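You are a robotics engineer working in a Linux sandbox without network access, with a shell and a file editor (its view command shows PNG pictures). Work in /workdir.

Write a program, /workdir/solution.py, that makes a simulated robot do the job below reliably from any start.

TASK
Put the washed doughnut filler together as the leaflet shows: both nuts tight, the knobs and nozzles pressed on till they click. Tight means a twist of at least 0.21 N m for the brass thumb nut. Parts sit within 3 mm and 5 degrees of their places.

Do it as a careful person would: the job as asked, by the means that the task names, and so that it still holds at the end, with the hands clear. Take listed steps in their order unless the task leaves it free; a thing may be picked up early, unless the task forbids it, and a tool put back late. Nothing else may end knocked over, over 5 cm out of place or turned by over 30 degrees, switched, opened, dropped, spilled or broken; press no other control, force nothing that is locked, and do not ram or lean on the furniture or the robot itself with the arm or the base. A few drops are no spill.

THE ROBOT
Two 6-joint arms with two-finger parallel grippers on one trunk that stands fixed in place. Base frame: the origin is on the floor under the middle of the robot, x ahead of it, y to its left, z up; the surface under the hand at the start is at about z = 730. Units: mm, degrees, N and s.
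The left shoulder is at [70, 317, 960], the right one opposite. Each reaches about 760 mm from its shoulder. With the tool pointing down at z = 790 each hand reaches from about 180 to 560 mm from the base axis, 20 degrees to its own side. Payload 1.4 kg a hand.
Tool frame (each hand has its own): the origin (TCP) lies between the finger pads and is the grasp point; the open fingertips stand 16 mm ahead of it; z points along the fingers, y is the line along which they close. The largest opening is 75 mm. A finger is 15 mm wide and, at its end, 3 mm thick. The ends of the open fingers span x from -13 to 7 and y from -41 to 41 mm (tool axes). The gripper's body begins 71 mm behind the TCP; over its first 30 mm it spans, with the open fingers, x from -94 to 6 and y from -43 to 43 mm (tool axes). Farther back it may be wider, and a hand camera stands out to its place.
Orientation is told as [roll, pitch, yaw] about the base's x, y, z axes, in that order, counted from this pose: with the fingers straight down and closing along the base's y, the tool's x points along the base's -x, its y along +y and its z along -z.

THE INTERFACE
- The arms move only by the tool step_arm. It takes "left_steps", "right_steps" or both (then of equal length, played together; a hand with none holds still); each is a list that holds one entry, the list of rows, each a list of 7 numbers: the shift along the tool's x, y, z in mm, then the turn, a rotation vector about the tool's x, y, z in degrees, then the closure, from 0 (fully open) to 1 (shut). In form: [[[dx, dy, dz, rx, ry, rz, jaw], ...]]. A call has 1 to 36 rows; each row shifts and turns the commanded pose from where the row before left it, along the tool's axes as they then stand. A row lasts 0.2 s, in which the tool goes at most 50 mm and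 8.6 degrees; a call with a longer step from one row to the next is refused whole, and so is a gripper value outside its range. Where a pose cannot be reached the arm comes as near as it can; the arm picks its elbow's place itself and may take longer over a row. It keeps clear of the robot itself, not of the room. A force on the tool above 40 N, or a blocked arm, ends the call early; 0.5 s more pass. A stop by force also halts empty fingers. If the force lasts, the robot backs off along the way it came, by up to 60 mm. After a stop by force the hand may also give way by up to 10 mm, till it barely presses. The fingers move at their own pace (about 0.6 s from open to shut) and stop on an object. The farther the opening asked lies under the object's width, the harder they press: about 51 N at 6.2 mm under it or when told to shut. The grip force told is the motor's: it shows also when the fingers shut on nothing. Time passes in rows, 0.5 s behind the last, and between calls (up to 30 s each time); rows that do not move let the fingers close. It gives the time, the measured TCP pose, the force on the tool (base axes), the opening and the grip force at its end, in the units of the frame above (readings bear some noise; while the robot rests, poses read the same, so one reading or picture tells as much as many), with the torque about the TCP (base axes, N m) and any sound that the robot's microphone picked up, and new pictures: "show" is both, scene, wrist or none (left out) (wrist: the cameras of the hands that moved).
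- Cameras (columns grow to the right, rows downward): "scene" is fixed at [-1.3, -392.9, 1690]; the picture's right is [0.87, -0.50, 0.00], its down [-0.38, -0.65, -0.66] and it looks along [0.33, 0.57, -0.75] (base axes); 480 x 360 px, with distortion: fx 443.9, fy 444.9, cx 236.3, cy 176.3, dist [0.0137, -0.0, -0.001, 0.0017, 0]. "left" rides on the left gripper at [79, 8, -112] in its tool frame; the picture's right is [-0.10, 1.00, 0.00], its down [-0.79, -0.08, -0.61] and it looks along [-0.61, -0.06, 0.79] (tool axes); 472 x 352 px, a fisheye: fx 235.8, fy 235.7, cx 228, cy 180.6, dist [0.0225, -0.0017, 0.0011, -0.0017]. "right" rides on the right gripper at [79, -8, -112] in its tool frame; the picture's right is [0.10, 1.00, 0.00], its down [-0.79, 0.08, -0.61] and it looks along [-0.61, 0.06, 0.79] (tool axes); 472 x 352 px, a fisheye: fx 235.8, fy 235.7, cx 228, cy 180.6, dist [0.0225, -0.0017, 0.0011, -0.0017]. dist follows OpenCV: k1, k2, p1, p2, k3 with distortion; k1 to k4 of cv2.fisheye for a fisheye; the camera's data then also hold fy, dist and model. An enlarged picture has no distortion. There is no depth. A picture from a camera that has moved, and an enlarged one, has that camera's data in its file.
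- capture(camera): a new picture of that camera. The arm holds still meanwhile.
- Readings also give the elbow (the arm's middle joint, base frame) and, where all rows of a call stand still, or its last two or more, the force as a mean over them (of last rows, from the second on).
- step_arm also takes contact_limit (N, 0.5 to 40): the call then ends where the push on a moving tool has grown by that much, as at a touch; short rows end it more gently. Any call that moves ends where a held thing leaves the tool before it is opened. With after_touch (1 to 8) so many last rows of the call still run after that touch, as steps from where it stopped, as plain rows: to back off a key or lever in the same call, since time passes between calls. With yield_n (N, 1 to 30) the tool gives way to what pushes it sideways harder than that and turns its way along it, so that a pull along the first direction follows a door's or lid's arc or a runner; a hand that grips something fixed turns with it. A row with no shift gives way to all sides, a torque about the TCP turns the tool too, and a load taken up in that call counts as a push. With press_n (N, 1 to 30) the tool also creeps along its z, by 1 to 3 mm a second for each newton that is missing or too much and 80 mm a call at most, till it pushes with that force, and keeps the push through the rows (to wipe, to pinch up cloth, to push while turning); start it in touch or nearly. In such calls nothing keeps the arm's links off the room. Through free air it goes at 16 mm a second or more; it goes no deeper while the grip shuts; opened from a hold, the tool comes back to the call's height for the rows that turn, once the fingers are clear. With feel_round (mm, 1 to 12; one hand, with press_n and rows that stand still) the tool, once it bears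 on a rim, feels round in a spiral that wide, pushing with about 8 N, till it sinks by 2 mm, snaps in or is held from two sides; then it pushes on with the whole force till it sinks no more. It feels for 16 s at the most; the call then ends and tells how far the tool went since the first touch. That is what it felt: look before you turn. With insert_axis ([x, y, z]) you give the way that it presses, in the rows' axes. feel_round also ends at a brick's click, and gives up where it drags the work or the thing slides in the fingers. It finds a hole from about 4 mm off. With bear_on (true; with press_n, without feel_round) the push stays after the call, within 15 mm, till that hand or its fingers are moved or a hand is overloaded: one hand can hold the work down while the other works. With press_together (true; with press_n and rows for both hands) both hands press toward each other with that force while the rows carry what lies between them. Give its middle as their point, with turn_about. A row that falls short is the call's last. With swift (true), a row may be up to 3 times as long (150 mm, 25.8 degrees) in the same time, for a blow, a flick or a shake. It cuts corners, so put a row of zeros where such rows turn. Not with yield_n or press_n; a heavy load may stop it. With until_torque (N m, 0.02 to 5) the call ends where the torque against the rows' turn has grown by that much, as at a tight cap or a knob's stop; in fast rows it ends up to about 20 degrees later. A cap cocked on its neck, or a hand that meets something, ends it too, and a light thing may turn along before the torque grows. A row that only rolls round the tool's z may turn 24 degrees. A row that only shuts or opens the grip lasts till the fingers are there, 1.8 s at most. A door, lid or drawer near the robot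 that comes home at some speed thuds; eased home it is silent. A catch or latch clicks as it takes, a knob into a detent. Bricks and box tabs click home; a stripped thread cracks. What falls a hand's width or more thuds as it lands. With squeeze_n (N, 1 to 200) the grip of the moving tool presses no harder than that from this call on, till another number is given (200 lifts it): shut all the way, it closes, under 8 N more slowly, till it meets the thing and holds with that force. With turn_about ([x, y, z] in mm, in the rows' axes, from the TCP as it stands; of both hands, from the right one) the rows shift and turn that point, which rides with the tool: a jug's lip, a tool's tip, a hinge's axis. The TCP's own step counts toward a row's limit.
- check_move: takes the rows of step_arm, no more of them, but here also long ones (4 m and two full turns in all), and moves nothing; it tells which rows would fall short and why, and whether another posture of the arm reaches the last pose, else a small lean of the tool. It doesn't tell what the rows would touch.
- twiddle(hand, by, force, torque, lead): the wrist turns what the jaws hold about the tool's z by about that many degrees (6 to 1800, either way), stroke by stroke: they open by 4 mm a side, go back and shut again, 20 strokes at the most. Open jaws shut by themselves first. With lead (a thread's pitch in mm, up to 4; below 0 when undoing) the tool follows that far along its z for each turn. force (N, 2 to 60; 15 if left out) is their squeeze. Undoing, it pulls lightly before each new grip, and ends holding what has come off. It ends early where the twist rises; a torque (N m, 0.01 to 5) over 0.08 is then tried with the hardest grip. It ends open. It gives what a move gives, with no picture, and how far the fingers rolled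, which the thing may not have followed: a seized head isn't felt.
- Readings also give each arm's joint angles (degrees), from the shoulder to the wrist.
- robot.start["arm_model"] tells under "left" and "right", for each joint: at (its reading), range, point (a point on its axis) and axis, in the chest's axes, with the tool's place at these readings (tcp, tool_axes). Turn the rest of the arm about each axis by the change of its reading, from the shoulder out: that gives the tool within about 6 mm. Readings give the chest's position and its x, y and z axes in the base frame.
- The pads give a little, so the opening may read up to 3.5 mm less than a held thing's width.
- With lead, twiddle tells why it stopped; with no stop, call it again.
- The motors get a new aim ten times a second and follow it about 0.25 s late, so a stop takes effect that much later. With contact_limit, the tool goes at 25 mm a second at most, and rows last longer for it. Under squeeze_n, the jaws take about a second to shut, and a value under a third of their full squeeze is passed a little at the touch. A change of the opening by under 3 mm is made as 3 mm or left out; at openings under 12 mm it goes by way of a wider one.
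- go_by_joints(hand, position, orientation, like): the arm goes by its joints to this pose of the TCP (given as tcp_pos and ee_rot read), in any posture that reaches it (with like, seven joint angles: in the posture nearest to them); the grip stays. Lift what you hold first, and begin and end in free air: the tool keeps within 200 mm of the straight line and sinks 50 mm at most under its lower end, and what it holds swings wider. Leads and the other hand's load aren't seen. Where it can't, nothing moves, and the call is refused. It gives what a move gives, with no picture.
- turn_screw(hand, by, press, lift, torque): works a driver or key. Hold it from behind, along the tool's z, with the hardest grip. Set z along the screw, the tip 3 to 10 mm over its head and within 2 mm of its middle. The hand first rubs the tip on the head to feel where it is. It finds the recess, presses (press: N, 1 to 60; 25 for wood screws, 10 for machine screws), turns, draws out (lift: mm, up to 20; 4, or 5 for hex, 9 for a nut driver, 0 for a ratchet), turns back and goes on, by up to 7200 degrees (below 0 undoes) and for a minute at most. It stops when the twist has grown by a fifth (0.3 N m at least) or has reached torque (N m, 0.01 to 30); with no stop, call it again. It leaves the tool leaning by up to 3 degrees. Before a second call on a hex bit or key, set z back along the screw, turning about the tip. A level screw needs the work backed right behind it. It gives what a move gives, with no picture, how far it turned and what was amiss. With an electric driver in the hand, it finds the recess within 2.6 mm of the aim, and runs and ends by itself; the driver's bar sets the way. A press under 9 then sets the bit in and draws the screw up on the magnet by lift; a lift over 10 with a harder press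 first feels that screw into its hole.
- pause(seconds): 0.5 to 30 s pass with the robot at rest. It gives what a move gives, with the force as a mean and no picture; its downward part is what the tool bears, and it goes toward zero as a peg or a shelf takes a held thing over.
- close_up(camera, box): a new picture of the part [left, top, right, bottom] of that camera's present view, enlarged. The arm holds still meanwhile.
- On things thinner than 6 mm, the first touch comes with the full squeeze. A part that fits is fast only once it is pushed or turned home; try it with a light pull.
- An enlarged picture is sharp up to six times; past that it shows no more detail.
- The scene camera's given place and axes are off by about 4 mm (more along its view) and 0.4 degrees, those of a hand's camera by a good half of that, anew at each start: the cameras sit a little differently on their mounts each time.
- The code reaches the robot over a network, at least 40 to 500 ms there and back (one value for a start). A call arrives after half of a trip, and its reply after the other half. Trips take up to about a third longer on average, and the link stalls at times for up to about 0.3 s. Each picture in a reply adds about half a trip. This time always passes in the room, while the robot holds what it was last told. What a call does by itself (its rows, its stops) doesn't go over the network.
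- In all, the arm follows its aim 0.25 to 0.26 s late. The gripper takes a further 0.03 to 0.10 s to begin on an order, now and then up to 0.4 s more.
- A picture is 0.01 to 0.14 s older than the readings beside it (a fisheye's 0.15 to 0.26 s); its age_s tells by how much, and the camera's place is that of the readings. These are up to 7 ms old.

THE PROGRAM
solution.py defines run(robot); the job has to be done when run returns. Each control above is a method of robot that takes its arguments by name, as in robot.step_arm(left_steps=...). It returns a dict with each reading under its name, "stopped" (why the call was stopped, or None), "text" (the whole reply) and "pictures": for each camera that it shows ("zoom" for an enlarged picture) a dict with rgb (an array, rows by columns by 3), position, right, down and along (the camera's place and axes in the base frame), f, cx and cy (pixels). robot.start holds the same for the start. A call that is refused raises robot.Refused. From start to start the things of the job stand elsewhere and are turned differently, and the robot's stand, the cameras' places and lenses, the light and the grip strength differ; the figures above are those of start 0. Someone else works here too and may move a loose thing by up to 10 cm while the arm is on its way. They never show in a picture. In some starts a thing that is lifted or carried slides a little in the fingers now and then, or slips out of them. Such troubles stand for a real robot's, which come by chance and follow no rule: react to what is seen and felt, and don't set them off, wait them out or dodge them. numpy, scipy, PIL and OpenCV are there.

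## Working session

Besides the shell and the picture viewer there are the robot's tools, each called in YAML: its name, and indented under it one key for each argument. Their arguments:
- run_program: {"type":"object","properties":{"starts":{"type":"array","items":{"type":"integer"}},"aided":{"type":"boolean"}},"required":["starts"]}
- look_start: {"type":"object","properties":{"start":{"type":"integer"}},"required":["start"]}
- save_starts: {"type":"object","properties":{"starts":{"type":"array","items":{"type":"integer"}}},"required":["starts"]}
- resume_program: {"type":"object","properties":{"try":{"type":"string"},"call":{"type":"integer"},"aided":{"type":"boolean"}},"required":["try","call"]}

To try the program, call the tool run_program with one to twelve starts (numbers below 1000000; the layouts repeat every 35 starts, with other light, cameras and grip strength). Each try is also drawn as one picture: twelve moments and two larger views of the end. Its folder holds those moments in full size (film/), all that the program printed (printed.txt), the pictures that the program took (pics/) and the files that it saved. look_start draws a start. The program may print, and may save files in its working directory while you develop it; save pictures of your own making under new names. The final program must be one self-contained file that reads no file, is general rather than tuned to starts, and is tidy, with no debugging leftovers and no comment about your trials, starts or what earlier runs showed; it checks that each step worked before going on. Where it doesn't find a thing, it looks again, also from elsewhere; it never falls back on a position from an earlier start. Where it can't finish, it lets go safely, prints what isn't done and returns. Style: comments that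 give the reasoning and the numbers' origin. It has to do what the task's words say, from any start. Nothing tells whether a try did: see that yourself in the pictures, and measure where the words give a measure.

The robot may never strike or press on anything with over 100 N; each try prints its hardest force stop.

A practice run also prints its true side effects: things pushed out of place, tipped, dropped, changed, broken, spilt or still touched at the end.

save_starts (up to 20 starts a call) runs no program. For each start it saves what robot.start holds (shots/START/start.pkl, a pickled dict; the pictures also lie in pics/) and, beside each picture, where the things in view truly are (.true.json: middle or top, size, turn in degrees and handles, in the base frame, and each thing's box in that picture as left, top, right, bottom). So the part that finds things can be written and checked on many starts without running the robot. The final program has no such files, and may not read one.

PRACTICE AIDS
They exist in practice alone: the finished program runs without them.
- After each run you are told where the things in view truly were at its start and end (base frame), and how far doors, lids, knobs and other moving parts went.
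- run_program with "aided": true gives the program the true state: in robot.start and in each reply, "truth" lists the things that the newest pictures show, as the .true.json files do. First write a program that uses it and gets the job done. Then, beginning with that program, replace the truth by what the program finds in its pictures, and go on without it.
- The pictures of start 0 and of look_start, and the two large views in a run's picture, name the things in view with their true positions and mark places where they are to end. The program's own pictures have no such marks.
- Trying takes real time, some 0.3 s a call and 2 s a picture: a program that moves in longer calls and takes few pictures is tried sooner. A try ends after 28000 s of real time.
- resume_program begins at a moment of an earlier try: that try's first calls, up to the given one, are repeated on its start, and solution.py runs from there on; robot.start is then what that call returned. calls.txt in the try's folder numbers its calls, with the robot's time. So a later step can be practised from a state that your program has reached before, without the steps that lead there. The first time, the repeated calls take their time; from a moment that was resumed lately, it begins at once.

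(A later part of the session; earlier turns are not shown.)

```bash
cd /workdir; cat src/c_parts.py; cat tmp/t23.py
```

```text
# ---------------------------------------------------------------------------------------------
# The kit. Sizes are the parts' own, in mm, measured in pictures; where they lie is looked up.
# The body's and the trays' origins lie on the bench, x pointing away from the robot.
# ---------------------------------------------------------------------------------------------
BENCH = 730.0
ROW = (0.0, 55.0, -55.0)     # seats, spigots, holes and pockets all come at this pitch
STUDS = (102.0, -102.0)
CRADLES = ((-93.3, 74), (-93.3, 129), (41.7, 129))
# Colours as shares of red, green and blue, with the bench as white.
GREY, RED, BRASS, BLUE = (0.33, 0.33, 0.34), (0.68, 0.16, 0.16), (0.53, 0.39, 0.08), (0.15, 0.32, 0.53)


def body_shape():
    shape = Shape()
    shape.box((-32.8, 32.8), (-120.3, 120.3), (32, 75), [75], True)    # valve block
    shape.line((-32.8, -120, 32), (-32.8, 120, 32))
    shape.box((-38.5, 121), (-130, 130), (0, 6.3), [6.3])              # foot
    shape.box((-26, 106), (-100, 100), (6, 32))                        # red plinth
    shape.box((30, 116), (-76, 76), (30, 110))                         # hopper
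    shape.box((55, 119), (-82.7, 82.7), (100, 135.5), [135.5])
    for y in ROW:   # a barrel's seat, and the spigot in front of it
        shape.ring((0, y, 75), 19.2)
        shape.lathe([(11, 32.8, 11, 37), (5, 37, 5, 51)], [(11, 37), (3.7, 52.6)],
                    shift((0, y, 50.6)) @ turn(Y, -90))
    for y in STUDS:
        shape.lathe([(3.3, 75, 3.3, 136), (4, 136, 4, 151)], [(3.4, 152)], shift(y * Y))
    return shape


def deep_tray_shape():
    shape = Shape(7)
    shape.box((-85.2, 205.3), (-87.5, 87.5), (0, 20), [0.8, 20])
    for y in ROW:
        shape.ring((-60, y, 20), 6.9)
        shape.ring((75, y, 20), 20)
    return shape


def flat_tray_shape():
    shape = Shape(7)
    shape.box((-140, 140.5), (-86.2, 154.6), (0, 11.7), [0.8, 11.7])
    for x in (-30, 30):   # rails under the plate and the bar
        shape.box((x - 4, x + 4), (-85, 28), (11, 24))
    for x, y in CRADLES:   # a rib under each nozzle's tube
        shape.box((x - 18, x - 12), (y - 8, y + 8), (11, 16))
    return shape


def leaflet_shape():
    """The leaflet on its stand, leaning back by 30 degrees: its outline and printed grid."""
    shape, lean = Shape(12), turn(Y, 30)
    shape.box((0, 20), (-214, 214), (0, 306), frame=lean)
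    lines = [((-213, z), (213, z)) for z in (3, 100, 188, 276, 305)]
    lines += [((y, low), (y, 276)) for y, low in ((213, 3), (101.5, 12), (0, 100), (-101.5, 100), (-213, 3))]
    for ends in lines:
        shape.line(*apply(lean, np.array([(0, y, z) for y, z in ends])))
    return shape


def room_shape():
    """What stands round the body, which is bolted to the bench: bench, walls, the other kit."""
    shape = Shape(12)
    shape.box((-500, 500), (-1100, 560), (-300, 0))    # the hand is not to go under its level either
    shape.line((-225, -450, 0), (-225, 520, 0))
    shape.box((-800, 500), (525, 600), (-40, 800))
    shape.box((480, 530), (-1100, 560), (-40, 800))
    shape.box((-180, 400), (-1000, -465), (0, 25))
    shape.box((-150, 400), (-1000, -480), (0, 90))
    return shape


def stand_shape():
    """The robot's own stand, in the base frame: as large as check_move takes it to be."""
    shape = Shape()
    shape.box((-150, 167), (-440, 440), (763, 860))
    shape.lathe([(35, 860, 35, 1700)])
    for y in (300, -300):
        shape.lathe([(50, 860, 50, 930), (70, 930, 70, 1030)], frame=shift((60, y, 0)))
    return shape


# The loose parts have their origin in their middle and their z upward as they are put on.
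def ball_shape():
    shape = Shape()
    shape.radius = 9.5
    shape.lathe([(6.5, -6.5, 6.5, 6.5)])
    shape.cones = []
    return shape


def barrel_shape():
    """The wall mirrors the bench and hardly shows, so most samples go to the rim and the hole."""
    shape = Shape(5, 6)
    shape.lathe([(18, -30, 18, 30)])
    for r, z, count, face in (17.9, 29.4, 24, 0), (14.3, 29.6, 40, 1), (17.9, -29.4, 24, 0), (5.5, -30, 20, -1):
        shape.ring(z * Z, r, count=count, face=face)
    return shape


def nut_shape():
    shape = Shape(3)
    shape.lathe([(14.4, -3, 14.4, 8), (8, -8, 8, -3)], [(14.4, 8), (14.4, -3), (7.5, -8)])
    for side in 1, -1:
        shape.ring(8 * side * Z, 4.4, face=side)
    return shape


def piston_shape():
    shape = Shape(4)
    shape.lathe([(13.5, -59.5, 13.5, 36), (3.7, 36, 3.7, 58)], [(13.5, 36), (2.6, 59.5), (13.5, -58.5)])
    return shape


def knob_shape():
    shape = Shape(3)
    shape.lathe([(10.8, -12.5, 10.8, 2), (11.8, 2, 11.8, 9), (12, 9, 8, 12.5)], [(10.8, -11.2), (11.8, 9)])
    return shape


def nozzle_shape():
    shape = Shape(4)
    shape.lathe([(11, -35, 11, -13), (11, -13, 3.9, -5.2), (3.9, -5.2, 3.9, 27), (3.9, 27, 2.7, 35)],
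                [(11, -34.7), (11, -19.2), (2.7, 35), (1.9, 35)])
    return shape


def slab_shape(width, length, holes):
    shape = Shape()
    shape.box((-width / 2, width / 2), (-length / 2, length / 2), (-6, 6), [-5.7, 5.7])
    for y, r in holes:
        shape.ring((0, y, 6), r, face=1)
    return shape


class Kind:
    """A sort of part: shape, colour, the poses that look the same, and the ways it can rest."""

    def __init__(self, name, shape, colour, size, weight, holds, is_round=True, lying=90):
        self.name, self.shape, self.colour, self.size = name, shape, np.array(colour), np.array(size, float)
        self.weight, self.is_round = weight, is_round     # in N
        self.holds = holds     # where along its length it may be gripped, its width there, and a cost
        # How far it is lifted straight up: out of a holder, or just off the bench.
        self.lift = (10 if name in ("ball", "barrel", "nut") else 25) * Z
        self.spins = turn(Z, np.arange(0, 360, 15 if is_round else 180))
        if shape.radius:
            self.spins = (self.spins[:, None] @ turn(Y, [-50, -45, -40, -35, -30, -20, -10, 0, 10, 20, 30, 35, 40, 45, 50])).reshape(-1, 4, 4)
        self.rests = [np.eye(4)] if shape.radius else [np.eye(4), turn(X, 180), turn(Y, lying)]

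    def height(self, pose):
        """How far the part's middle is above its lowest point."""
        up = pose[2, :3]
        if not self.shape.cones:
            return self.shape.radius or np.abs(up) @ self.size / 2
        return (np.reshape([cone[1:] for cone in self.shape.cones], (-1, 2)) @ [norm(up[:2]), -up[2]]).max()


BODY, LEAFLET, ROOM, STAND = body_shape(), leaflet_shape(), room_shape(), stand_shape()
DEEP_TRAY, FLAT_TRAY = deep_tray_shape(), flat_tray_shape()
BALL = Kind("ball", ball_shape(), RED, (19, 19, 19), 0, [(0, 19, 0)])
BARREL = Kind("barrel", barrel_shape(), GREY, (36, 36, 60), 1.8, [(16, 36, 0), (0, 36, 0.3), (-16, 36, 3)])
NUT = Kind("nut", nut_shape(), BRASS, (28, 28, 16), 0.6, [(2.5, 28, 0), (5, 28, 3), (0, 28, 3)])
PISTON = Kind("piston", piston_shape(), GREY, (27, 27, 119), 0.7, [(24, 27, 0), (0, 27, 1)])
KNOB = Kind("knob", knob_shape(), GREY, (24, 24, 25), 0.1, [(3, 24, 0)])
NOZZLE = Kind("nozzle", nozzle_shape(), GREY, (22, 22, 70), 0.1,
              [(-22, 22, 0), (4, 7.8, 0.5), (24, 7.8, 1), (27, 7.8, 1.2), (30, 7.8, 2)],
              lying=99.8)    # on the bench it rests on its cup and its tip
PLATE = Kind("plate", slab_shape(50, 236, [(y, 14.4) for y in ROW] + [(y, 4.8) for y in STUDS]),
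             GREY, (50, 236, 12), 2.5, [(0, 50, 0), (12, 50, 1), (-12, 50, 1)], False)
BAR = Kind("bar", slab_shape(26, 150, [(y, 4.8) for y in ROW]),
           RED, (26, 150, 12), 0.6, [(y, 26, abs(y) / 25) for y in (0, 14, -14, 52, -52)], False)
KINDS = [BALL, NUT, BAR, PLATE, PISTON, NOZZLE, KNOB, BARREL]    # the easiest to see come first

# What each tray is made to hold, and where.
DEEP_TRAY_HOLDS = ([(KNOB, shift((0, y, 32.5))) for y in ROW]
                   + [(PISTON, shift((165, y, 65.5))) for y in ROW])
FLAT_TRAY_HOLDS = ([(PLATE, shift((0, 0, 30)) @ turn(Z, 90)), (BAR, shift((0, -68, 30)) @ turn(Z, 90))]
                   + [(NOZZLE, shift((x, y, 20.3)) @ turn(Y, -90)) for x, y in CRADLES])


import os,sys; os.environ['SRC']='/workdir/tmp/src_'+sys.argv[1][:3]; sys.path.insert(0,'/workdir/dev')
import harness as H
from harness import *
tag=sys.argv[1]; job=replay(tag)
def nt(what,*a):
    if what=='ends':
        fr=sys._getframe(1).f_locals; v=copy.copy(fr['view']); v.camera=None; v.maps={}
        pickle.dump((v,fr['end'],a),open('/workdir/tmp/ends/%s_%03d.pkl'%(tag,S.n),'wb'))
H.note=nt; H.log=lambda *a:None
try:
    for name,seat,action in list(job.steps())[:7]: job.persist(seat,action)
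except Exception as e: print(tag,'end',repr(e)[:80])
```

```bash
cd /workdir; cat src/k_job.py
```

```text
# ---------------------------------------------------------------------------------------------
# The job
# ---------------------------------------------------------------------------------------------
PITCH = 1.25          # of the studs' M8 thread
NUT_START = 150.8     # a nut's middle where its thread meets the stud's
NUT_TIGHT = 143.0     # and where it stands on the plate


def leaflet_seats():
    """The leaflet's steps, in its order. Heights are those of the parts' middles."""
    def row(kind, ys, z, *numbers):
        return [Seat(kind, shift((0, y, z)), *numbers) for y in ys]
    # The fingers do not fit into a valve seat, so a ball is let go at its mouth. A nozzle holds
    # on by itself 5 mm before its click, which is as near as the hand may come to the plate.
    return (row(BALL, ROW, 56, 34, 0, 29) + row(BARREL, ROW, 97, 8, 5) + row(PLATE, [0], 129, 29, 6)
            + row(NUT, STUDS, NUT_START, 8, 3) + row(PISTON, ROW, 130.3, 64, 10) + row(BAR, [0], 172.2, 24, 6)
            + row(KNOB, ROW, 191, 11.5, 2)
            + [Seat(NOZZLE, shift((-71.5, y, 50.6)) @ turn(Y, -90), 16.5, 6, 5) for y in ROW])


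class Job(Hands):
    def __init__(self, robot):
        super().__init__(robot)
        self.seats = leaflet_seats()
        self.nuts = [seat for seat in self.seats if seat.kind is NUT]

    def prepare(self, whim):
        """Find the filler, its trays and its parts. A part that is missed is looked for again in its turn."""
        self.left.relax()
        self.right.relax()
        if self.leaflet not in self.scene.things:
            self.find_fixtures()
        for _ in range(2):
            if any(self.lost(kind) for kind in KINDS):
                self.find_parts(KINDS)

    # ----- Choosing what to take, and how
    def loose(self, kind):
        placed = [seat.part for seat in self.seats]
        return [part for part in self.parts if part.kind is kind and part in self.scene.things and part not in placed]

    def resting_places(self, part, shunned=None):
        """The empty holders, and the clearest spots of the bench with each way the part can lie."""
        kind, to_body = part.kind, inverse(self.body.pose)
        solids = self.scene.solids([part]) + STAND.solids
        raised = [solid for solid in solids if place_of(solid[0])[2] > BENCH]
        rests = []    # pose, depth and cost
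        if kind in (NOZZLE, PISTON) and not shunned:
            rests = [(pose, 14 * (kind is PISTON), 0) for pose in self.holders(kind)]
        places = apply(self.body.pose, lattice(range(-130, 260, 15), range(-420, 440, 15), [0]))
        if shunned:
            places = places[norm(places - place_of(shunned.pose)) > 190]
        room = gap(raised, places + 10 * Z, 150) - np.abs(norm((places - self.left.shoulder)[:, :2]) - 340) / 3
        for i in peaks(room + 30, places, 4, 100):
            for rest in kind.rests[:3 if kind in (BARREL, NUT, KNOB, NOZZLE) else 1]:
                lies = kind.is_round and abs(rest[2, 2]) < 0.5    # and so it may roll
                for yaw in range(0, 360, 30) if lies else [0] if kind.is_round else range(0, 180, 30):
                    pose = shift(places[i] + kind.height(rest) * Z) @ turn(Z, yaw) @ rest
                    if gap(raised, apply(pose, kind.shape.hull)).min() > 12:
                        rests.append((pose, 0, 1 + 2 * lies))
        return [Seat(kind, shift(place_of(local)), depth, 3 * (depth > 0), 0, shift(-place_of(local)) @ local, cost)
                for local, depth, cost in ((to_body @ pose, depth, cost) for pose, depth, cost in rests)]

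    def taking(self, arm, part, pose=None, without=(), limit=np.inf):
        """What it costs to take a part with each of its grasps that costs under a limit, and the tool poses."""
        grasps = grasps_of(part.kind)
        extra, solids = np.array([grasp.cost for grasp in grasps]), self.scene.solids([part, *without])
        costs, tools = efforts(arm, part.kind, grasps, part.pose if pose is None else pose, part.kind.lift, solids, extra < limit)
        return costs + extra, tools

    def plan(self, parts, seat, whim, shunned=None):
        """The cheapest first move of one of these parts to the seat: (arm, part, grasp, tool, where to).

        Without a seat, the part is to be put down away from the shunned one. A whim adds chance
        to the costs, so that a step that went wrong is tried another way.
        """
        grasps, plans = grasps_of(parts[0].kind), [(np.inf,)]
        extra = np.array([grasp.cost for grasp in grasps])
        seating = self.seat_efforts(self.left, parts[0], seat, grasps)[0] if seat else 0
        # The usual ways are tried first: (arm, by way of a resting place, dearest grasp, good enough).
        for arm, staged, limit, enough in ((self.left, False, 3, 8), (self.left, True, 3, 14), (self.left, False, 99, 14),
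                                           (self.left, True, 99, 20), (self.right, True, 99, np.inf)):
            for part in parts if seat or staged else []:
                taking, tools = self.taking(arm, part, limit=limit)
                taking += whim * (self.chance.random(len(grasps)) + self.chance.random())
                taking -= 20 * bool(seat and self.is_in(part, seat))    # it only needs pressing home
                for place in self.resting_places(part, shunned) if staged and np.isfinite(taking).any() else [seat]:
                    first, then = taking + seating, 0
                    if place is not seat:
                        first = taking + self.seat_efforts(arm, part, place, grasps, np.isfinite(taking))[0]
                        wanted = np.isfinite(seating) & (extra < 3) & (first.min() + 2 + place.cost < min(plans)[0])
                        then = 2 + place.cost + (extra + self.seat_efforts(self.left, part, place, grasps, wanted)[0] + seating).min()
                    best = first.argmin()
                    plans.append((first[best] + then, len(plans), arm, part, grasps[best], tools[best], place))
            cost, *plan = min(plans)
            if cost < enough + 2 * whim:
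                note("plan", plan[1].side, staged, cost, plan[2], plan[3].pose, self.above(plan[5], 0))
                return plan[1:]

    def find_again(self, parts, holes=()):
        """Look afresh for parts that have gone astray: near where they were last, then all over the bench."""
        for part, middle in [(part, place_of(part.pose)) for part in parts if part.parent]:
            if part not in self.scene.things:
                self.views = []
                self.find_parts([part.kind], middle, 140, holes)
        if any(part not in self.scene.things for part in parts):
            self.find_parts({part.kind for part in parts}, holes=holes)

    def take(self, arm, part, grasp, tool, seat=None):
        """Grip a part and lift it, unless it is in its seat already."""
        is_in = seat and self.is_in(part, seat)
        self.pick(arm, part, grasp, tool, SUNK if is_in else part.lie)
        if not is_in:    # less high under an overhang
            shares = np.linspace(0.2, 1, 5)
            lifted = shift(np.outer(shares, part.kind.lift)) @ arm.hand.pose
            room = arm.gaps(np.nan_to_num(arm.readings_for(lifted)), arm.opening, self.scene.solids([part]), True)
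            arm.glide(lifted[np.argmax(room.min(1).clip(max=4) + shares)])

    def transfer(self, parts, seat, whim, shunned=None):
        """Bring one of these parts to a seat, or else aside, whatever has to be done first. Gives the part."""
        for _ in range(8):
            plan = self.plan(parts, seat, whim, shunned)
            if not plan:
                self.make_room(parts, whim, shunned)
                continue
            arm, part, grasp, tool, place = plan
            self.take(arm, part, grasp, tool, seat)
            self.put(arm, place)
            if place is not seat:
                self.look_over(part, LEVEL)
            if place is seat or not seat:
                return part
        raise Mishap(f"no {parts[0].kind.name} comes to lie as needed")

    # ----- Parts that the hand cannot get at
    def make_room(self, parts, whim, shunned):
        """Put aside one loose part that is in the way of these. If none is, push one of them into the open."""
        options = []
        for part in parts:
            others = [other for kind in KINDS for other in self.loose(kind) if other not in (part, shunned)]
            others = sorted((other for other in others if norm(place_of(other.pose) - place_of(part.pose)) < 260),
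                            key=lambda other: -norm(place_of(other.pose) - place_of(part.pose)))
            least = self.taking(self.left, part, without=others)[0].min()
            for other in others if np.isfinite(least) else []:   # leave as many as may stay
                rest = [one for one in others if one is not other]
                if self.taking(self.left, part, without=rest)[0].min() < least + 3:
                    others = rest
            if others and np.isfinite(least):
                options.append((len(others), len(options), others[-1], part))
        note("room", [(option[0], option[2]) for option in options])
        if options:
            self.transfer([min(options)[2]], None, whim, min(options)[3])
        else:
            self.sweep(parts[self.chance.integers(len(parts))])

    def plan_push(self, part, poker, grasps):
        """The shortest push that brings a part into the open: its way, each grasp's cost, and the tool poses."""
        solids, middle = self.scene.solids([part, poker]), place_of(part.pose)
        raised = [solid for solid in solids if place_of(solid[0])[2] > BENCH]
        hull, plans = apply(part.pose, part.shape.hull), []
        for far in 30, 55, 80, 105, 130:
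            for way in circle(24):
                track = np.linspace(0, far, far // 8)[:, None, None] * way
                # The piston stands 5 mm behind the part, with its foot 4 mm over the part's.
                start = middle - (((middle - hull) @ way).max() + 5 + poker.kind.size[0] / 2) * way
                start += (4 + poker.kind.size[2] / 2 - part.kind.height(part.pose)) * Z
                starts = shift(start + np.outer((0, 3, -3, 6, -6), np.cross(Z, way)))    # off centre, along a wall
                rooms = [gap(raised, apply(start, poker.shape.hull) + track[:6], 4).min() for start in starts]
                room, start = max(rooms), starts[np.argmax(rooms)]
                if room > 0.5 and (gap(raised, hull + track) > gap(raised, hull, 3) - 1).all():
                    costs, tools = efforts(self.left, poker.kind, grasps, start, 40 * way, solids)
                    if np.isfinite(costs.min()):
                        then = self.taking(self.left, part, shift(far * way) @ part.pose, [poker], 3)[0].min()
                        plans.append((then + costs.min() + far / 25 + 4 - room, len(plans), way, costs, tools))
            if plans and min(plans)[0] < 6 + far / 15:
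                break
        if not plans or not np.isfinite(min(plans)[0]):
            self.scene.lose(part)    # another look may tell otherwise
            raise Mishap(f"the {part.kind.name} lies where it cannot be got at")
        note("push", min(plans)[0], far, min(plans)[2])
        return min(plans)[2:]

    def sweep(self, part):
        """Push a part out of a nook, behind the hopper above all, with a piston as a longer finger."""
        arm, grasps = self.left, grasps_of(PISTON)
        options = [(*self.taking(arm, poker), poker) for poker in self.loose(PISTON) if poker is not part]
        if not options:
            raise Mishap(f"the {part.kind.name} lies where it cannot be got at")
        costs, tools, poker = min(options, key=lambda option: option[0].min())
        costs += self.plan_push(part, poker, grasps)[1]
        if not np.isfinite(costs.min()):
            raise Mishap("no piston can be taken")
        self.take(arm, poker, grasps[costs.argmin()], tools[costs.argmin()])
        for _ in range(6):
            way, _, (tool,) = self.plan_push(part, poker, [poker.grasp])
            arm.travel(shift(25 * Z) @ tool)
            self.look(arm)
            arm.settle(tool, 1.5)
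            # Round on round, the part would slip aside on a longer push. Going slowly lets no ball run on.
            arm.glide(shift(35 * way) @ tool, 2)
            arm.glide(shift(28 * way + 25 * Z) @ tool)
            self.scene.set_down(part, shift(30 * way) @ part.pose, LEVEL)
            self.scene.lose(part)
            self.find_again([part])
            if part not in self.scene.things or self.taking(arm, part, without=[poker], limit=3)[0].min() < 8:
                break
        self.clear_hand(arm)

    # ----- One step of the leaflet
    def fill(self, seat, whim):
        """One part of one step of the leaflet."""
        astray = [part for part in self.parts if part not in self.scene.things and (part.parent or part.kind is seat.kind)]
        self.find_again(astray, [self.above(seat, 0)] if seat.force else [])
        if not self.loose(seat.kind):
            raise Mishap(f"no {seat.kind.name} is to be seen")
        there = [part for part in self.loose(seat.kind) if self.is_in(part, seat)]
        if there and seat.kind in (BALL, NOZZLE):    # left by an earlier try; these are not gripped again
            part = there[0]
            self.go_to_see((place_of(part.pose) + 8 * Z + 3 * circle(5), Z))
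        else:
            part = self.transfer(there or self.loose(seat.kind), seat, whim)
        if part.kind is NOZZLE and seat.needs_click:
            self.confirm(self.left, part, SUNK)
            note("half on", self.offset(part, seat), self.skew(part, seat))
            if not self.is_in(part, seat):
                raise Mishap("the nozzle is not on its spigot")
            self.prod(self.left, part, seat)
            if not seat.needs_click:
                self.scene.set_down(part, self.above(seat, 0), SUNK)
        self.check(seat, part)

    def check(self, seat, part):
        """Look at a part that has just been put in its seat, and take it as done if it sits well."""
        arm, scene = self.left, self.scene
        if part.kind is BALL:   # it shows only as a red spot at the bottom of its seat
            self.look(arm)
            top = place_of(part.pose) + 8 * Z + 3 * circle(8)
            redness = self.picture(arm, top).tint(top, RED).mean()
            note("ball", redness)
            if redness < 0.3:
                scene.lose(part)
                raise Mishap("the ball is not in its seat")
        else:
            if part.kind is BARREL:
                self.tell_ends(part, SUNK)
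            else:
                self.confirm(arm, part, SUNK)
            note("placed", self.offset(part, seat), self.skew(part, seat))
            *off, height = self.offset(part, seat)
            # One look is good to 3 mm; a part that has missed its seat stands 8 mm high or more.
            if norm(off) > 4.5 or height > 5.5 or self.skew(part, seat) > 5:
                raise Mishap(f"the {part.kind.name} does not sit right")
            if seat.needs_click:
                raise Mishap(f"the {part.kind.name} has not clicked")
        scene.set_down(part, self.above(seat, 0), (0.4, 0.4, 0.4, 0.3, 0.3, 0.3))
        seat.part = part

    def clear_hand(self, arm, seat=None, whim=0):
        """Put down what the hand holds, drawing it out first if it is partly in the seat."""
        part = arm.load
        if part and seat and norm(self.offset(part, seat)[:2]) < 15:
            arm.glide(self.aim(arm, self.above(seat, max(seat.depth + 16, self.offset(part, seat)[2]))))
        if part:
            part.grasp = Grasp(inverse(part.local), part.grasp.width, part.grasp.opening)
            places = self.resting_places(part)
            costs = [place.cost + self.seat_efforts(arm, part, place, [part.grasp])[0][0] for place in places]
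            self.put(arm, places[np.argmin(costs + whim * self.chance.random(len(costs)))])

    # ----- The nuts
    def over_nut(self, seat, rolls, heights):
        """Tool poses in line with a nut's stud, rolled clockwise. The pads then span the nut's rim."""
        mouth = self.mouth(seat)
        facing = np.degrees(np.arctan2(*(place_of(mouth) - self.left.shoulder)[1::-1])) - turn_of(mouth)[2]
        return mouth @ shift(np.multiply.outer(np.add(heights, 12), Z)) @ turn(Z, facing - rolls) @ DOWN @ shift(2 * X)

    def half_turns(self, seat, most, twist=None):
        """Turn a nut down by half turns: lightly, or with the hardest grip till it takes a twist."""
        arm, nut, rolls = self.left, seat.part, np.linspace(-90, 90, 19)
        arm.grip(42)
        arm.travel(self.over_nut(seat, -90, self.offset(nut, seat)[2] + 25))
        self.look(arm)
        self.look(arm, apply(nut.pose, nut.shape.hull))
        try:
            for count in range(most):
                height = self.offset(nut, seat)[2]
                if count:
                    arm.follow(arm.readings_for(self.over_nut(seat, rolls[::-1], height)), 100, swift=True)
                arm.settle(self.over_nut(seat, -90, height), 1.3, 2)
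                arm.grip(0, 200 if twist else 12)
                if not 23 < arm.opening < 31:
                    raise Mishap("the fingers missed the nut")
                lowest = NUT_TIGHT - NUT_START
                aims = arm.readings_for(self.over_nut(seat, rolls, np.maximum(height - (rolls + 90) / 360 * PITCH, lowest)))
                aims += arm.sag() + arm.give(-1.5 * Z, place_of(nut.pose))    # a light push starts the thread
                if not twist:
                    arm.steer(aims, 100, swift=True, until_torque=0.25)
                elif self.twist(aims, twist):
                    return
                self.scene.set_down(nut, self.above(seat, max(height - PITCH / 2, lowest)), (0.3, 0.3, 0.1, 0.3, 0.3, 0))
                arm.grip(42)
            if twist:
                raise Mishap("the nut does not get tight")
        finally:
            self.back_off(arm, 42)

    def twist(self, aims, wanted):
        """Roll the gripped nut through these aims in small steps, till it takes the wanted twist."""
        arm, at, felt = self.left, 0.0, 0.0
        while at < len(aims) - 1:
            at = min(at + (1.2 if felt < 0.15 else 0.6), len(aims) - 1)    # 12 or 6 degrees
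            arm.steer([np.array([np.interp(at, range(len(aims)), angles) for angles in aims.T])], 20)
            # The last joint's spring tells the twist, less 0.9 degrees of friction; so does its motor.
            felt = (STIFFNESS[5] * (arm.joints[5] - arm.aims[5] - 0.9) + arm.reply["left_wrist_torque"][2]) / 2
            note("twist", at, felt, arm.aims[5] - arm.joints[5], arm.reply["left_wrist_torque"][2], arm.opening)
            if felt > wanted:
                return True

    def steps(self):
        """The steps of the job in order, as (what it is, its seat, what to call with a whim)."""
        yield "find the parts", None, self.prepare
        for seat in self.seats:
            yield f"put on a {seat.kind.name}", seat, functools.partial(self.fill, seat)
            if seat is self.nuts[-1]:
                # One nut alone would lever the plate up, so both are first run down to 1 mm over it.
                for nut in self.nuts:
                    yield "run a nut down", nut, lambda whim, nut=nut: self.half_turns(nut, round(
                        (self.offset(nut.part, nut)[2] + NUT_START - NUT_TIGHT - 1) / (PITCH / 2)))
                # 0.21 N m are asked; the grip turns over the nut's corners at about 0.5.
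                for nut, twist in zip(self.nuts + self.nuts[:1], (0.2, 0.36, 0.36)):
                    yield "tighten a nut", nut, lambda whim, nut=nut, twist=twist: self.half_turns(nut, 14, twist)

    def persist(self, seat, action, tries=6):
        """Do a step, and again another way as long as it goes wrong."""
        for count in range(tries):
            try:
                for arm in self.left, self.right:
                    self.clear_hand(arm, seat, count)
                return action(2.0 * count)
            except Mishap as mishap:
                note("MISHAP", mishap)
                if count == tries - 1:
                    raise

    def withdraw(self):
        """Put down whatever is held, and take the hands out of the way."""
        for arm in self.left, self.right:
            with contextlib.suppress(Mishap):
                self.persist(None, lambda whim: arm.park(), 3)


def run(robot):
    job = Job(robot)
    steps = list(job.steps())
    try:
        while steps:
            job.persist(*steps[0][1:])
            steps.pop(0)
        print("The filler is put together.")
    except Mishap as mishap:
        print(f"Stopped because {mishap}. Not done: " + "; ".join(step[0] for step in steps))
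    finally:
        job.withdraw()
```

```bash
cd /workdir; cat src/j_hands.py src/h_grasp.py
```

```text
# ---------------------------------------------------------------------------------------------
# Taking parts and putting them in their places
# ---------------------------------------------------------------------------------------------
IN_HAND = (2, 0.3, 2, 0.5, 3, 0.5)   # between the pads a part may slide and pitch, but little else


class Seat:
    """A place for a part, in the body's frame, with z as the way out.

    The part goes in by `depth`, is slid on with up to `force`, and is let go `short` of its place.
    A resting place is a seat without any of these, where the part may lie any way up.
    """

    def __init__(self, kind, local, depth=0.0, force=0.0, short=0.0, attitude=np.eye(4), cost=0):
        self.kind, self.local, self.attitude, self.cost = kind, local, attitude, cost
        self.depth, self.force, self.short = depth, force, short
        self.part, self.needs_click = None, kind in (KNOB, NOZZLE)


class Hands(Bench):
    def mouth(self, seat):
        return self.body.pose @ seat.local

    def above(self, seat, height, off=(0, 0)):
        """The pose of a part at a height over its seat."""
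        return self.mouth(seat) @ shift((*off, height)) @ seat.attitude

    def offset(self, part, seat):
        """Where a part is, counted from its seat."""
        return place_of(inverse(self.mouth(seat)) @ part.pose)

    def skew(self, part, seat):
        goal = self.above(seat, 0)
        return norm(turn_of(inverse(self.spun_like(part, goal)) @ part.pose))

    def is_in(self, part, seat):
        """Whether a part has gone into its seat, if not all the way."""
        *off, height = self.offset(part, seat)
        return seat.depth and norm(off) < 4.5 and height < seat.depth - 3 and self.skew(part, seat) < 8

    @staticmethod
    def spun_like(part, goal):
        """Of all poses that look like the goal, the one that the part comes to by the least turn."""
        pose = part.pose
        if part.kind is BALL:
            wanted = pose.copy()
        elif part.kind.is_round:
            wanted = swing(pose[:3, 2], goal[:3, 2]) @ pose
        else:
            wanted = min(goal @ part.kind.spins, key=lambda spun: norm(turn_of(inverse(spun) @ pose)))
        wanted[:3, 3] = place_of(goal)
        return wanted

    def aim(self, arm, goal):
        """The tool pose that brings the held part to a pose."""
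        return self.spun_like(arm.load, goal) @ inverse(arm.load.local)

    def release_height(self, arm, seat):
        """A ball that has slid up between the pads is let go that much higher, or the fingers would jam."""
        slid = place_of(arm.load.pose) - place_of(arm.hand.pose @ inverse(arm.load.grasp.pose))
        return seat.short + max(slid[2], 0) * (seat.kind is BALL and seat.depth > 0)

    def seat_efforts(self, arm, part, seat, grasps, wanted=True):
        way_out = (seat.depth - seat.short + 12) * self.mouth(seat)[:3, 2]
        return efforts(arm, part.kind, grasps, self.above(seat, seat.short), way_out, self.scene.solids([part]), wanted)

    def pick(self, arm, part, grasp, tool, doubt):
        """Go to a part, see just where it is, and grip it."""
        arm.grip(grasp.opening)
        skin, eye = apply(part.pose, part.shape.skin), place_of(tool @ shift(-BACK_OFF * Z) @ arm.camera.local)
        hidden = doubt is not SUNK and in_sight(self.scene.solids([part]), skin, eye).mean() < 0.4
        if hidden or doubt is not SUNK and angle(eye - place_of(part.pose), Z) > 55:
            self.look_over(part, doubt)
            doubt = SEATED    # known that well now
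        arm.travel(tool @ shift(-BACK_OFF * Z))
        if hidden:
            self.look(arm)
        else:
            self.confirm(arm, part, doubt)
        spins = part.pose @ part.kind.spins @ grasp.pose
        planned = tool  # dev
        tool = spins[np.argmin(norm(turn_of(inverse(spins) @ tool)))]
        room = arm.gaps(arm.readings_for(tool), grasp.opening, self.scene.solids([part])).min()
        note("pick", part, tool, twist_between(planned, tool, place_of(tool)), room)
        if room < -1:
            raise Mishap(f"the {part.kind.name} lies otherwise than it seemed")
        arm.settle(tool @ shift(-25 * Z), 3)
        try:
            arm.settle(tool, 1.3)
            arm.grip(0)
            note("gripped", arm.opening, grasp.width)
            if not -min(5, 0.6 * grasp.width) < arm.opening - grasp.width < 2.5:
                raise Mishap(f"the fingers missed the {part.kind.name}")
        except Mishap:
            self.back_off(arm, max(grasp.opening, arm.opening + 8))
            raise
        arm.load, part.grasp, part.gripped = part, grasp, arm.opening
        # The pads centre and square the part between them; along them it stays where it was.
        off = place_of(inverse(arm.hand.pose) @ part.pose) - place_of(inverse(grasp.pose))
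        self.scene.reset(part, arm.hand, shift(off * [1, 0, 1]) @ inverse(grasp.pose), IN_HAND)

    def back_off(self, arm, opening):
        """End any push, open the fingers, and draw them back."""
        arm.steer([arm.joints + arm.sag()], 10, 0)
        arm.grip(opening)
        arm.glide(arm.hand.pose @ shift(-BACK_OFF * Z))

    def look_close(self, arm, seat, slide=4):
        """An enlarged look at the held part and its seat. The part may have slid and pitched that far."""
        part = arm.load
        poses = np.array([part.pose, self.above(seat, seat.depth / 2)])
        view = self.look(arm, apply(poses, part.shape.hull).reshape(-1, 3), [part])
        steps = np.arange(-slide, slide + 0.1, 0.8)
        return refit(self.scene, part, IN_HAND, [view], lattice(steps, [0], steps), np.outer(range(-slide, slide + 1, 4), Y))

    def bring(self, arm, seat):
        """Carry the held part to just before its seat, and see how it lies in the fingers."""
        part = arm.load
        costs, tools = self.seat_efforts(arm, part, seat, [part.grasp])
        if not np.isfinite(costs[0]):
            raise Mishap(f"the {part.kind.name} cannot be brought there as it is held")
        arm.travel(shift((seat.depth - seat.short + 16) * self.mouth(seat)[:3, 2]) @ tools[0])
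        self.look(arm, without=[part])
        plain = PLAIN * part.kind.is_round    # the fingers hide most of a slab's edges
        if self.look_close(arm, seat, 12) < plain:
            self.look_close(arm, seat, 24)
        arm.glide(self.aim(arm, self.above(seat, seat.depth + 7)), 8)
        if self.look_close(arm, seat) < plain and seat.depth:
            raise Mishap(f"the {part.kind.name} is not held as it seemed")
        goal = self.aim(arm, self.above(seat, self.release_height(arm, seat)))
        room = arm.gaps(arm.readings_for(goal), arm.opening, self.scene.solids([part])).min()
        note("inhand", twist_between(inverse(part.grasp.pose), part.local, place_of(part.local)), room)
        if room < -3:
            raise Mishap(f"the {part.kind.name} has slid too far in the fingers")

    def lean(self, arm, tool, force, point, pace):
        """Send the tool to a pose, and have it push on from there with a force at a point."""
        goal, onward = arm.readings_for(np.array([tool, shift(4 * unit(force)) @ tool]))
        arm.steer([goal + arm.sag() + (3 * (onward - goal)).clip(-FRICTION, FRICTION) + arm.give(force, point)], pace)

    def push(self, arm, seat, height, force, pace=4, off=(0, 0)):
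        """Push the held part toward a height over its seat. Gives the height that it gets to."""
        inward = -self.mouth(seat)[:3, 2]
        tip = place_of(arm.load.pose) + seat.kind.size[2] / 2 * inward
        self.lean(arm, self.aim(arm, self.above(seat, height, off)), force * inward, tip, pace)
        return self.offset(arm.load, seat)[2]

    def enter(self, arm, seat):
        """Tap the held part lightly on its seat's mouth, at and round the aim, till it goes in."""
        top = seat.depth
        for count, off in enumerate([0 * X] * 2 + [*(1.3 * circle(4)), 0 * X, *(2.4 * circle(6))]):
            if count in (2, 6):
                self.look_close(arm, seat)
            arm.settle(self.aim(arm, self.above(seat, top + 2.5, off[:2])), 0.8, 3)
            hover = self.offset(arm.load, seat)  # dev
            height = self.push(arm, seat, seat.depth - 4, 1.5, off=off[:2])
            note("tap", off, hover, self.offset(arm.load, seat), arm.reply["left_contact_force"])
            if height < seat.depth - 3.5:
                return
            top = max(seat.depth, height)
            arm.glide(self.aim(arm, self.above(seat, top + 6)))
        raise Mishap(f"the {seat.kind.name} does not go in")

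    def slide(self, arm, seat):
        """Push the held part on, harder whenever it stops, up to the seat's force."""
        force, height = 2, self.offset(arm.load, seat)[2]
        while True:
            before, height = height, self.push(arm, seat, max(height - 10, min(height, seat.short) - 1), force, 6)
            note("slide", force, self.offset(arm.load, seat), self.skew(arm.load, seat), arm.reply["left_contact_force"])
            if before - height < 3 or height < -3:
                if force >= seat.force:
                    break
                force = min(force + 4, seat.force)
        if height > seat.short + 9:
            raise Mishap(f"the {seat.kind.name} sticks on its way in")

    def click(self, arm, seat, point):
        """Thrust at a part that the hand bears on, till it clicks. That takes some 15 N."""
        clicks = arm.clicks
        for force in 13, 17, 21:
            if arm.clicks == clicks:
                arm.thrust(-force * self.mouth(seat)[:3, 2], point)
                note("thrust", force, arm.clicks - clicks, arm.hand.pose)
        seat.needs_click = arm.clicks == clicks

    def prod(self, arm, part, seat):
        """Click a nozzle home with the flat back of a finger, where a grip has no room to do it."""
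        inward, pose = -self.mouth(seat)[:3, 2], self.above(seat, self.offset(part, seat)[2])
        costs, tools = efforts(arm, part.kind, PRODS, pose, -12 * inward, self.scene.solids([part]))
        if not np.isfinite(costs.min()):
            raise Mishap("there is no room to push the nozzle")
        tool, tip = tools[costs.argmin()], place_of(pose) - part.kind.size[2] / 2 * inward
        note("prod", costs, tool)
        arm.grip(0, 20)
        arm.travel(shift(-12 * inward) @ tool @ shift(-25 * Z))
        self.look(arm)
        arm.settle(shift(-6 * inward) @ tool, 2)
        try:
            self.lean(arm, tool, 3 * inward, tip, 6)
            touch = twist_between(tool, arm.hand.pose, tip)[:3]
            note("touch", touch)
            if touch @ inward > 9:
                raise Mishap("the finger missed the nozzle")
            self.click(arm, seat, tip)
        finally:
            arm.glide(shift(-12 * inward) @ tool)
            arm.glide(shift(-12 * inward) @ tool @ shift(-25 * Z))

    def put(self, arm, seat):
        """Put the held part in a seat and let go of it."""
        part = arm.load
        if not self.is_in(part, seat):
            self.bring(arm, seat)
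            if seat.force:
                self.enter(arm, seat)
        if seat.force:
            self.slide(arm, seat)
            if part.kind is KNOB and seat.needs_click:
                self.click(arm, seat, place_of(part.pose))
        else:
            arm.settle(self.aim(arm, self.above(seat, self.release_height(arm, seat) or 2.5)), 1.5)
            if not seat.short:   # till the bench takes its weight
                self.push(arm, seat, -0.5, part.kind.weight + 0.3)
        self.scene.set_down(part, self.above(seat, seat.short * (part.kind is not BALL)), SUNK)
        arm.load, part.lie = None, LEVEL
        self.back_off(arm, part.grasp.opening)


# ---------------------------------------------------------------------------------------------
# Grasps. A part is taken with a grasp that also suits the place it goes to; if there is none,
# it is first put down somewhere else, or another way up, by either arm.
# ---------------------------------------------------------------------------------------------
BACK_OFF = 45.0   # the hand comes and goes along its fingers by this much


class Grasp:
    """The tool's pose in a part's frame, the width that it spans, and how far it opens for it."""

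    def __init__(self, pose, width, opening, cost=0.0):
        self.pose, self.width, self.opening, self.cost = pose, width, opening, cost


@functools.cache
def grasps_of(kind):
    """The fingers close across the part's length at one of its holds, at any pitch."""
    # Where on the pads the part is pinched (x, z), and the cost: the tips are for parts that lie low.
    pinches = [(-3, 8, 0), (-1, 11.5, 0.4)] + [(0, 9.5, 0)] * (kind is NUT) + [(1, 12.5, 3)] * (kind in (BALL, NUT))
    pitches = [0] if kind is BALL else range(-170, 190, 10) if kind.is_round else range(-50, 60, 10)
    if kind is NUT:
        pitches = [*pitches, *lattice((-45, -35, 35, 45), (0, 180)).sum(1)]
    if kind is NOZZLE:   # there is little room between the clamp plate and the robot's stand
        pitches = [*range(-120, -50, 10), *range(-45, 50, 15), *np.arange(50, 101, 2.5), 110, 120]
    frames = [((shift(along * Z) if kind.is_round else shift(along * Y) @ turn(Z, 90)) @ turn(Y, pitch), width, cost)
              for along, width, cost in kind.holds for pitch in pitches]
    if kind in (BARREL, NUT):   # end to end, for one that lies far away
        frames.append((turn(X, 90), kind.size[2], 2))
    grasps = [Grasp(frame @ DOWN @ shift((-x, 0, -z)), width, min(75, width + play), cost + tips + tight)
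              for frame, width, cost in frames for x, z, tips in pinches for play, tight in ((15, 0), (8, 1.5))]
    return np.array([g for g in grasps if (
        gap(kind.shape.solids, apply(g.pose, HAND[:, :3] + g.width / 2 * HAND[:, 4:] * Y), 50) > HAND[:, 3] - 0.6).all()])


# The shut fingers with the back of either one, which slopes by 9 degrees, flat on a nozzle's tip.
PRODS = [Grasp(shift(35 * Z) @ turn(X, side * 99) @ shift((5, side * 4.5, -6)), 0, 0) for side in (1, -1)]


def efforts(arm, kind, grasps, pose, way_out, solids, wanted=True):
    """What each wanted grasp costs on a part at this pose, which comes free by the shift `way_out`.

    A part looks the same in all its spins, so the best one counts; its tool pose is given too.
    """
    tools = pose @ kind.spins @ np.array([grasp.pose for grasp in grasps])[:, None]
    costs = 3 * (1 + tools[..., 2, 2])    # the fingers had best point down
    costs[(costs > 3.3) | (leeway(joints_of(tools, arm.shoulder)) < -4) | ~np.reshape(wanted, (-1, 1))] = np.inf
    openings = np.array([grasp.opening for grasp in grasps])
    for lift, back in (0, 0), (1, 0), (0, 1), (0.4, 0), (0, 0.4):
        alive = np.nonzero(np.isfinite(costs))
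        if not len(alive[0]):
            break
        stations = shift(lift * way_out) @ tools[alive] @ shift(-back * BACK_OFF * Z)
        joints = arm.readings_for(stations)
        spare, gaps = arm.spare(joints), arm.gaps(np.nan_to_num(joints), openings[alive[0]], solids)
        cost = ((7 - gaps).clip(0) ** 2).sum(1) / 120 + (15 - spare).clip(0) ** 2 / 200
        cost += 4 * np.exp(-(norm((np.nan_to_num(joints)[:, None] - arm.snags) * LEVERS) / 60) ** 2).sum(1)
        if back == 1:   # from here the camera has to see the part
            cost += 3 * ~in_sight(solids, place_of(stations @ arm.camera.local), place_of(pose))
        costs[alive] += np.where((spare < 0) | (gaps.min(1) < 0.8), np.inf, cost)
    return costs.min(1), tools[np.arange(len(grasps)), costs.argmin(1)]
```

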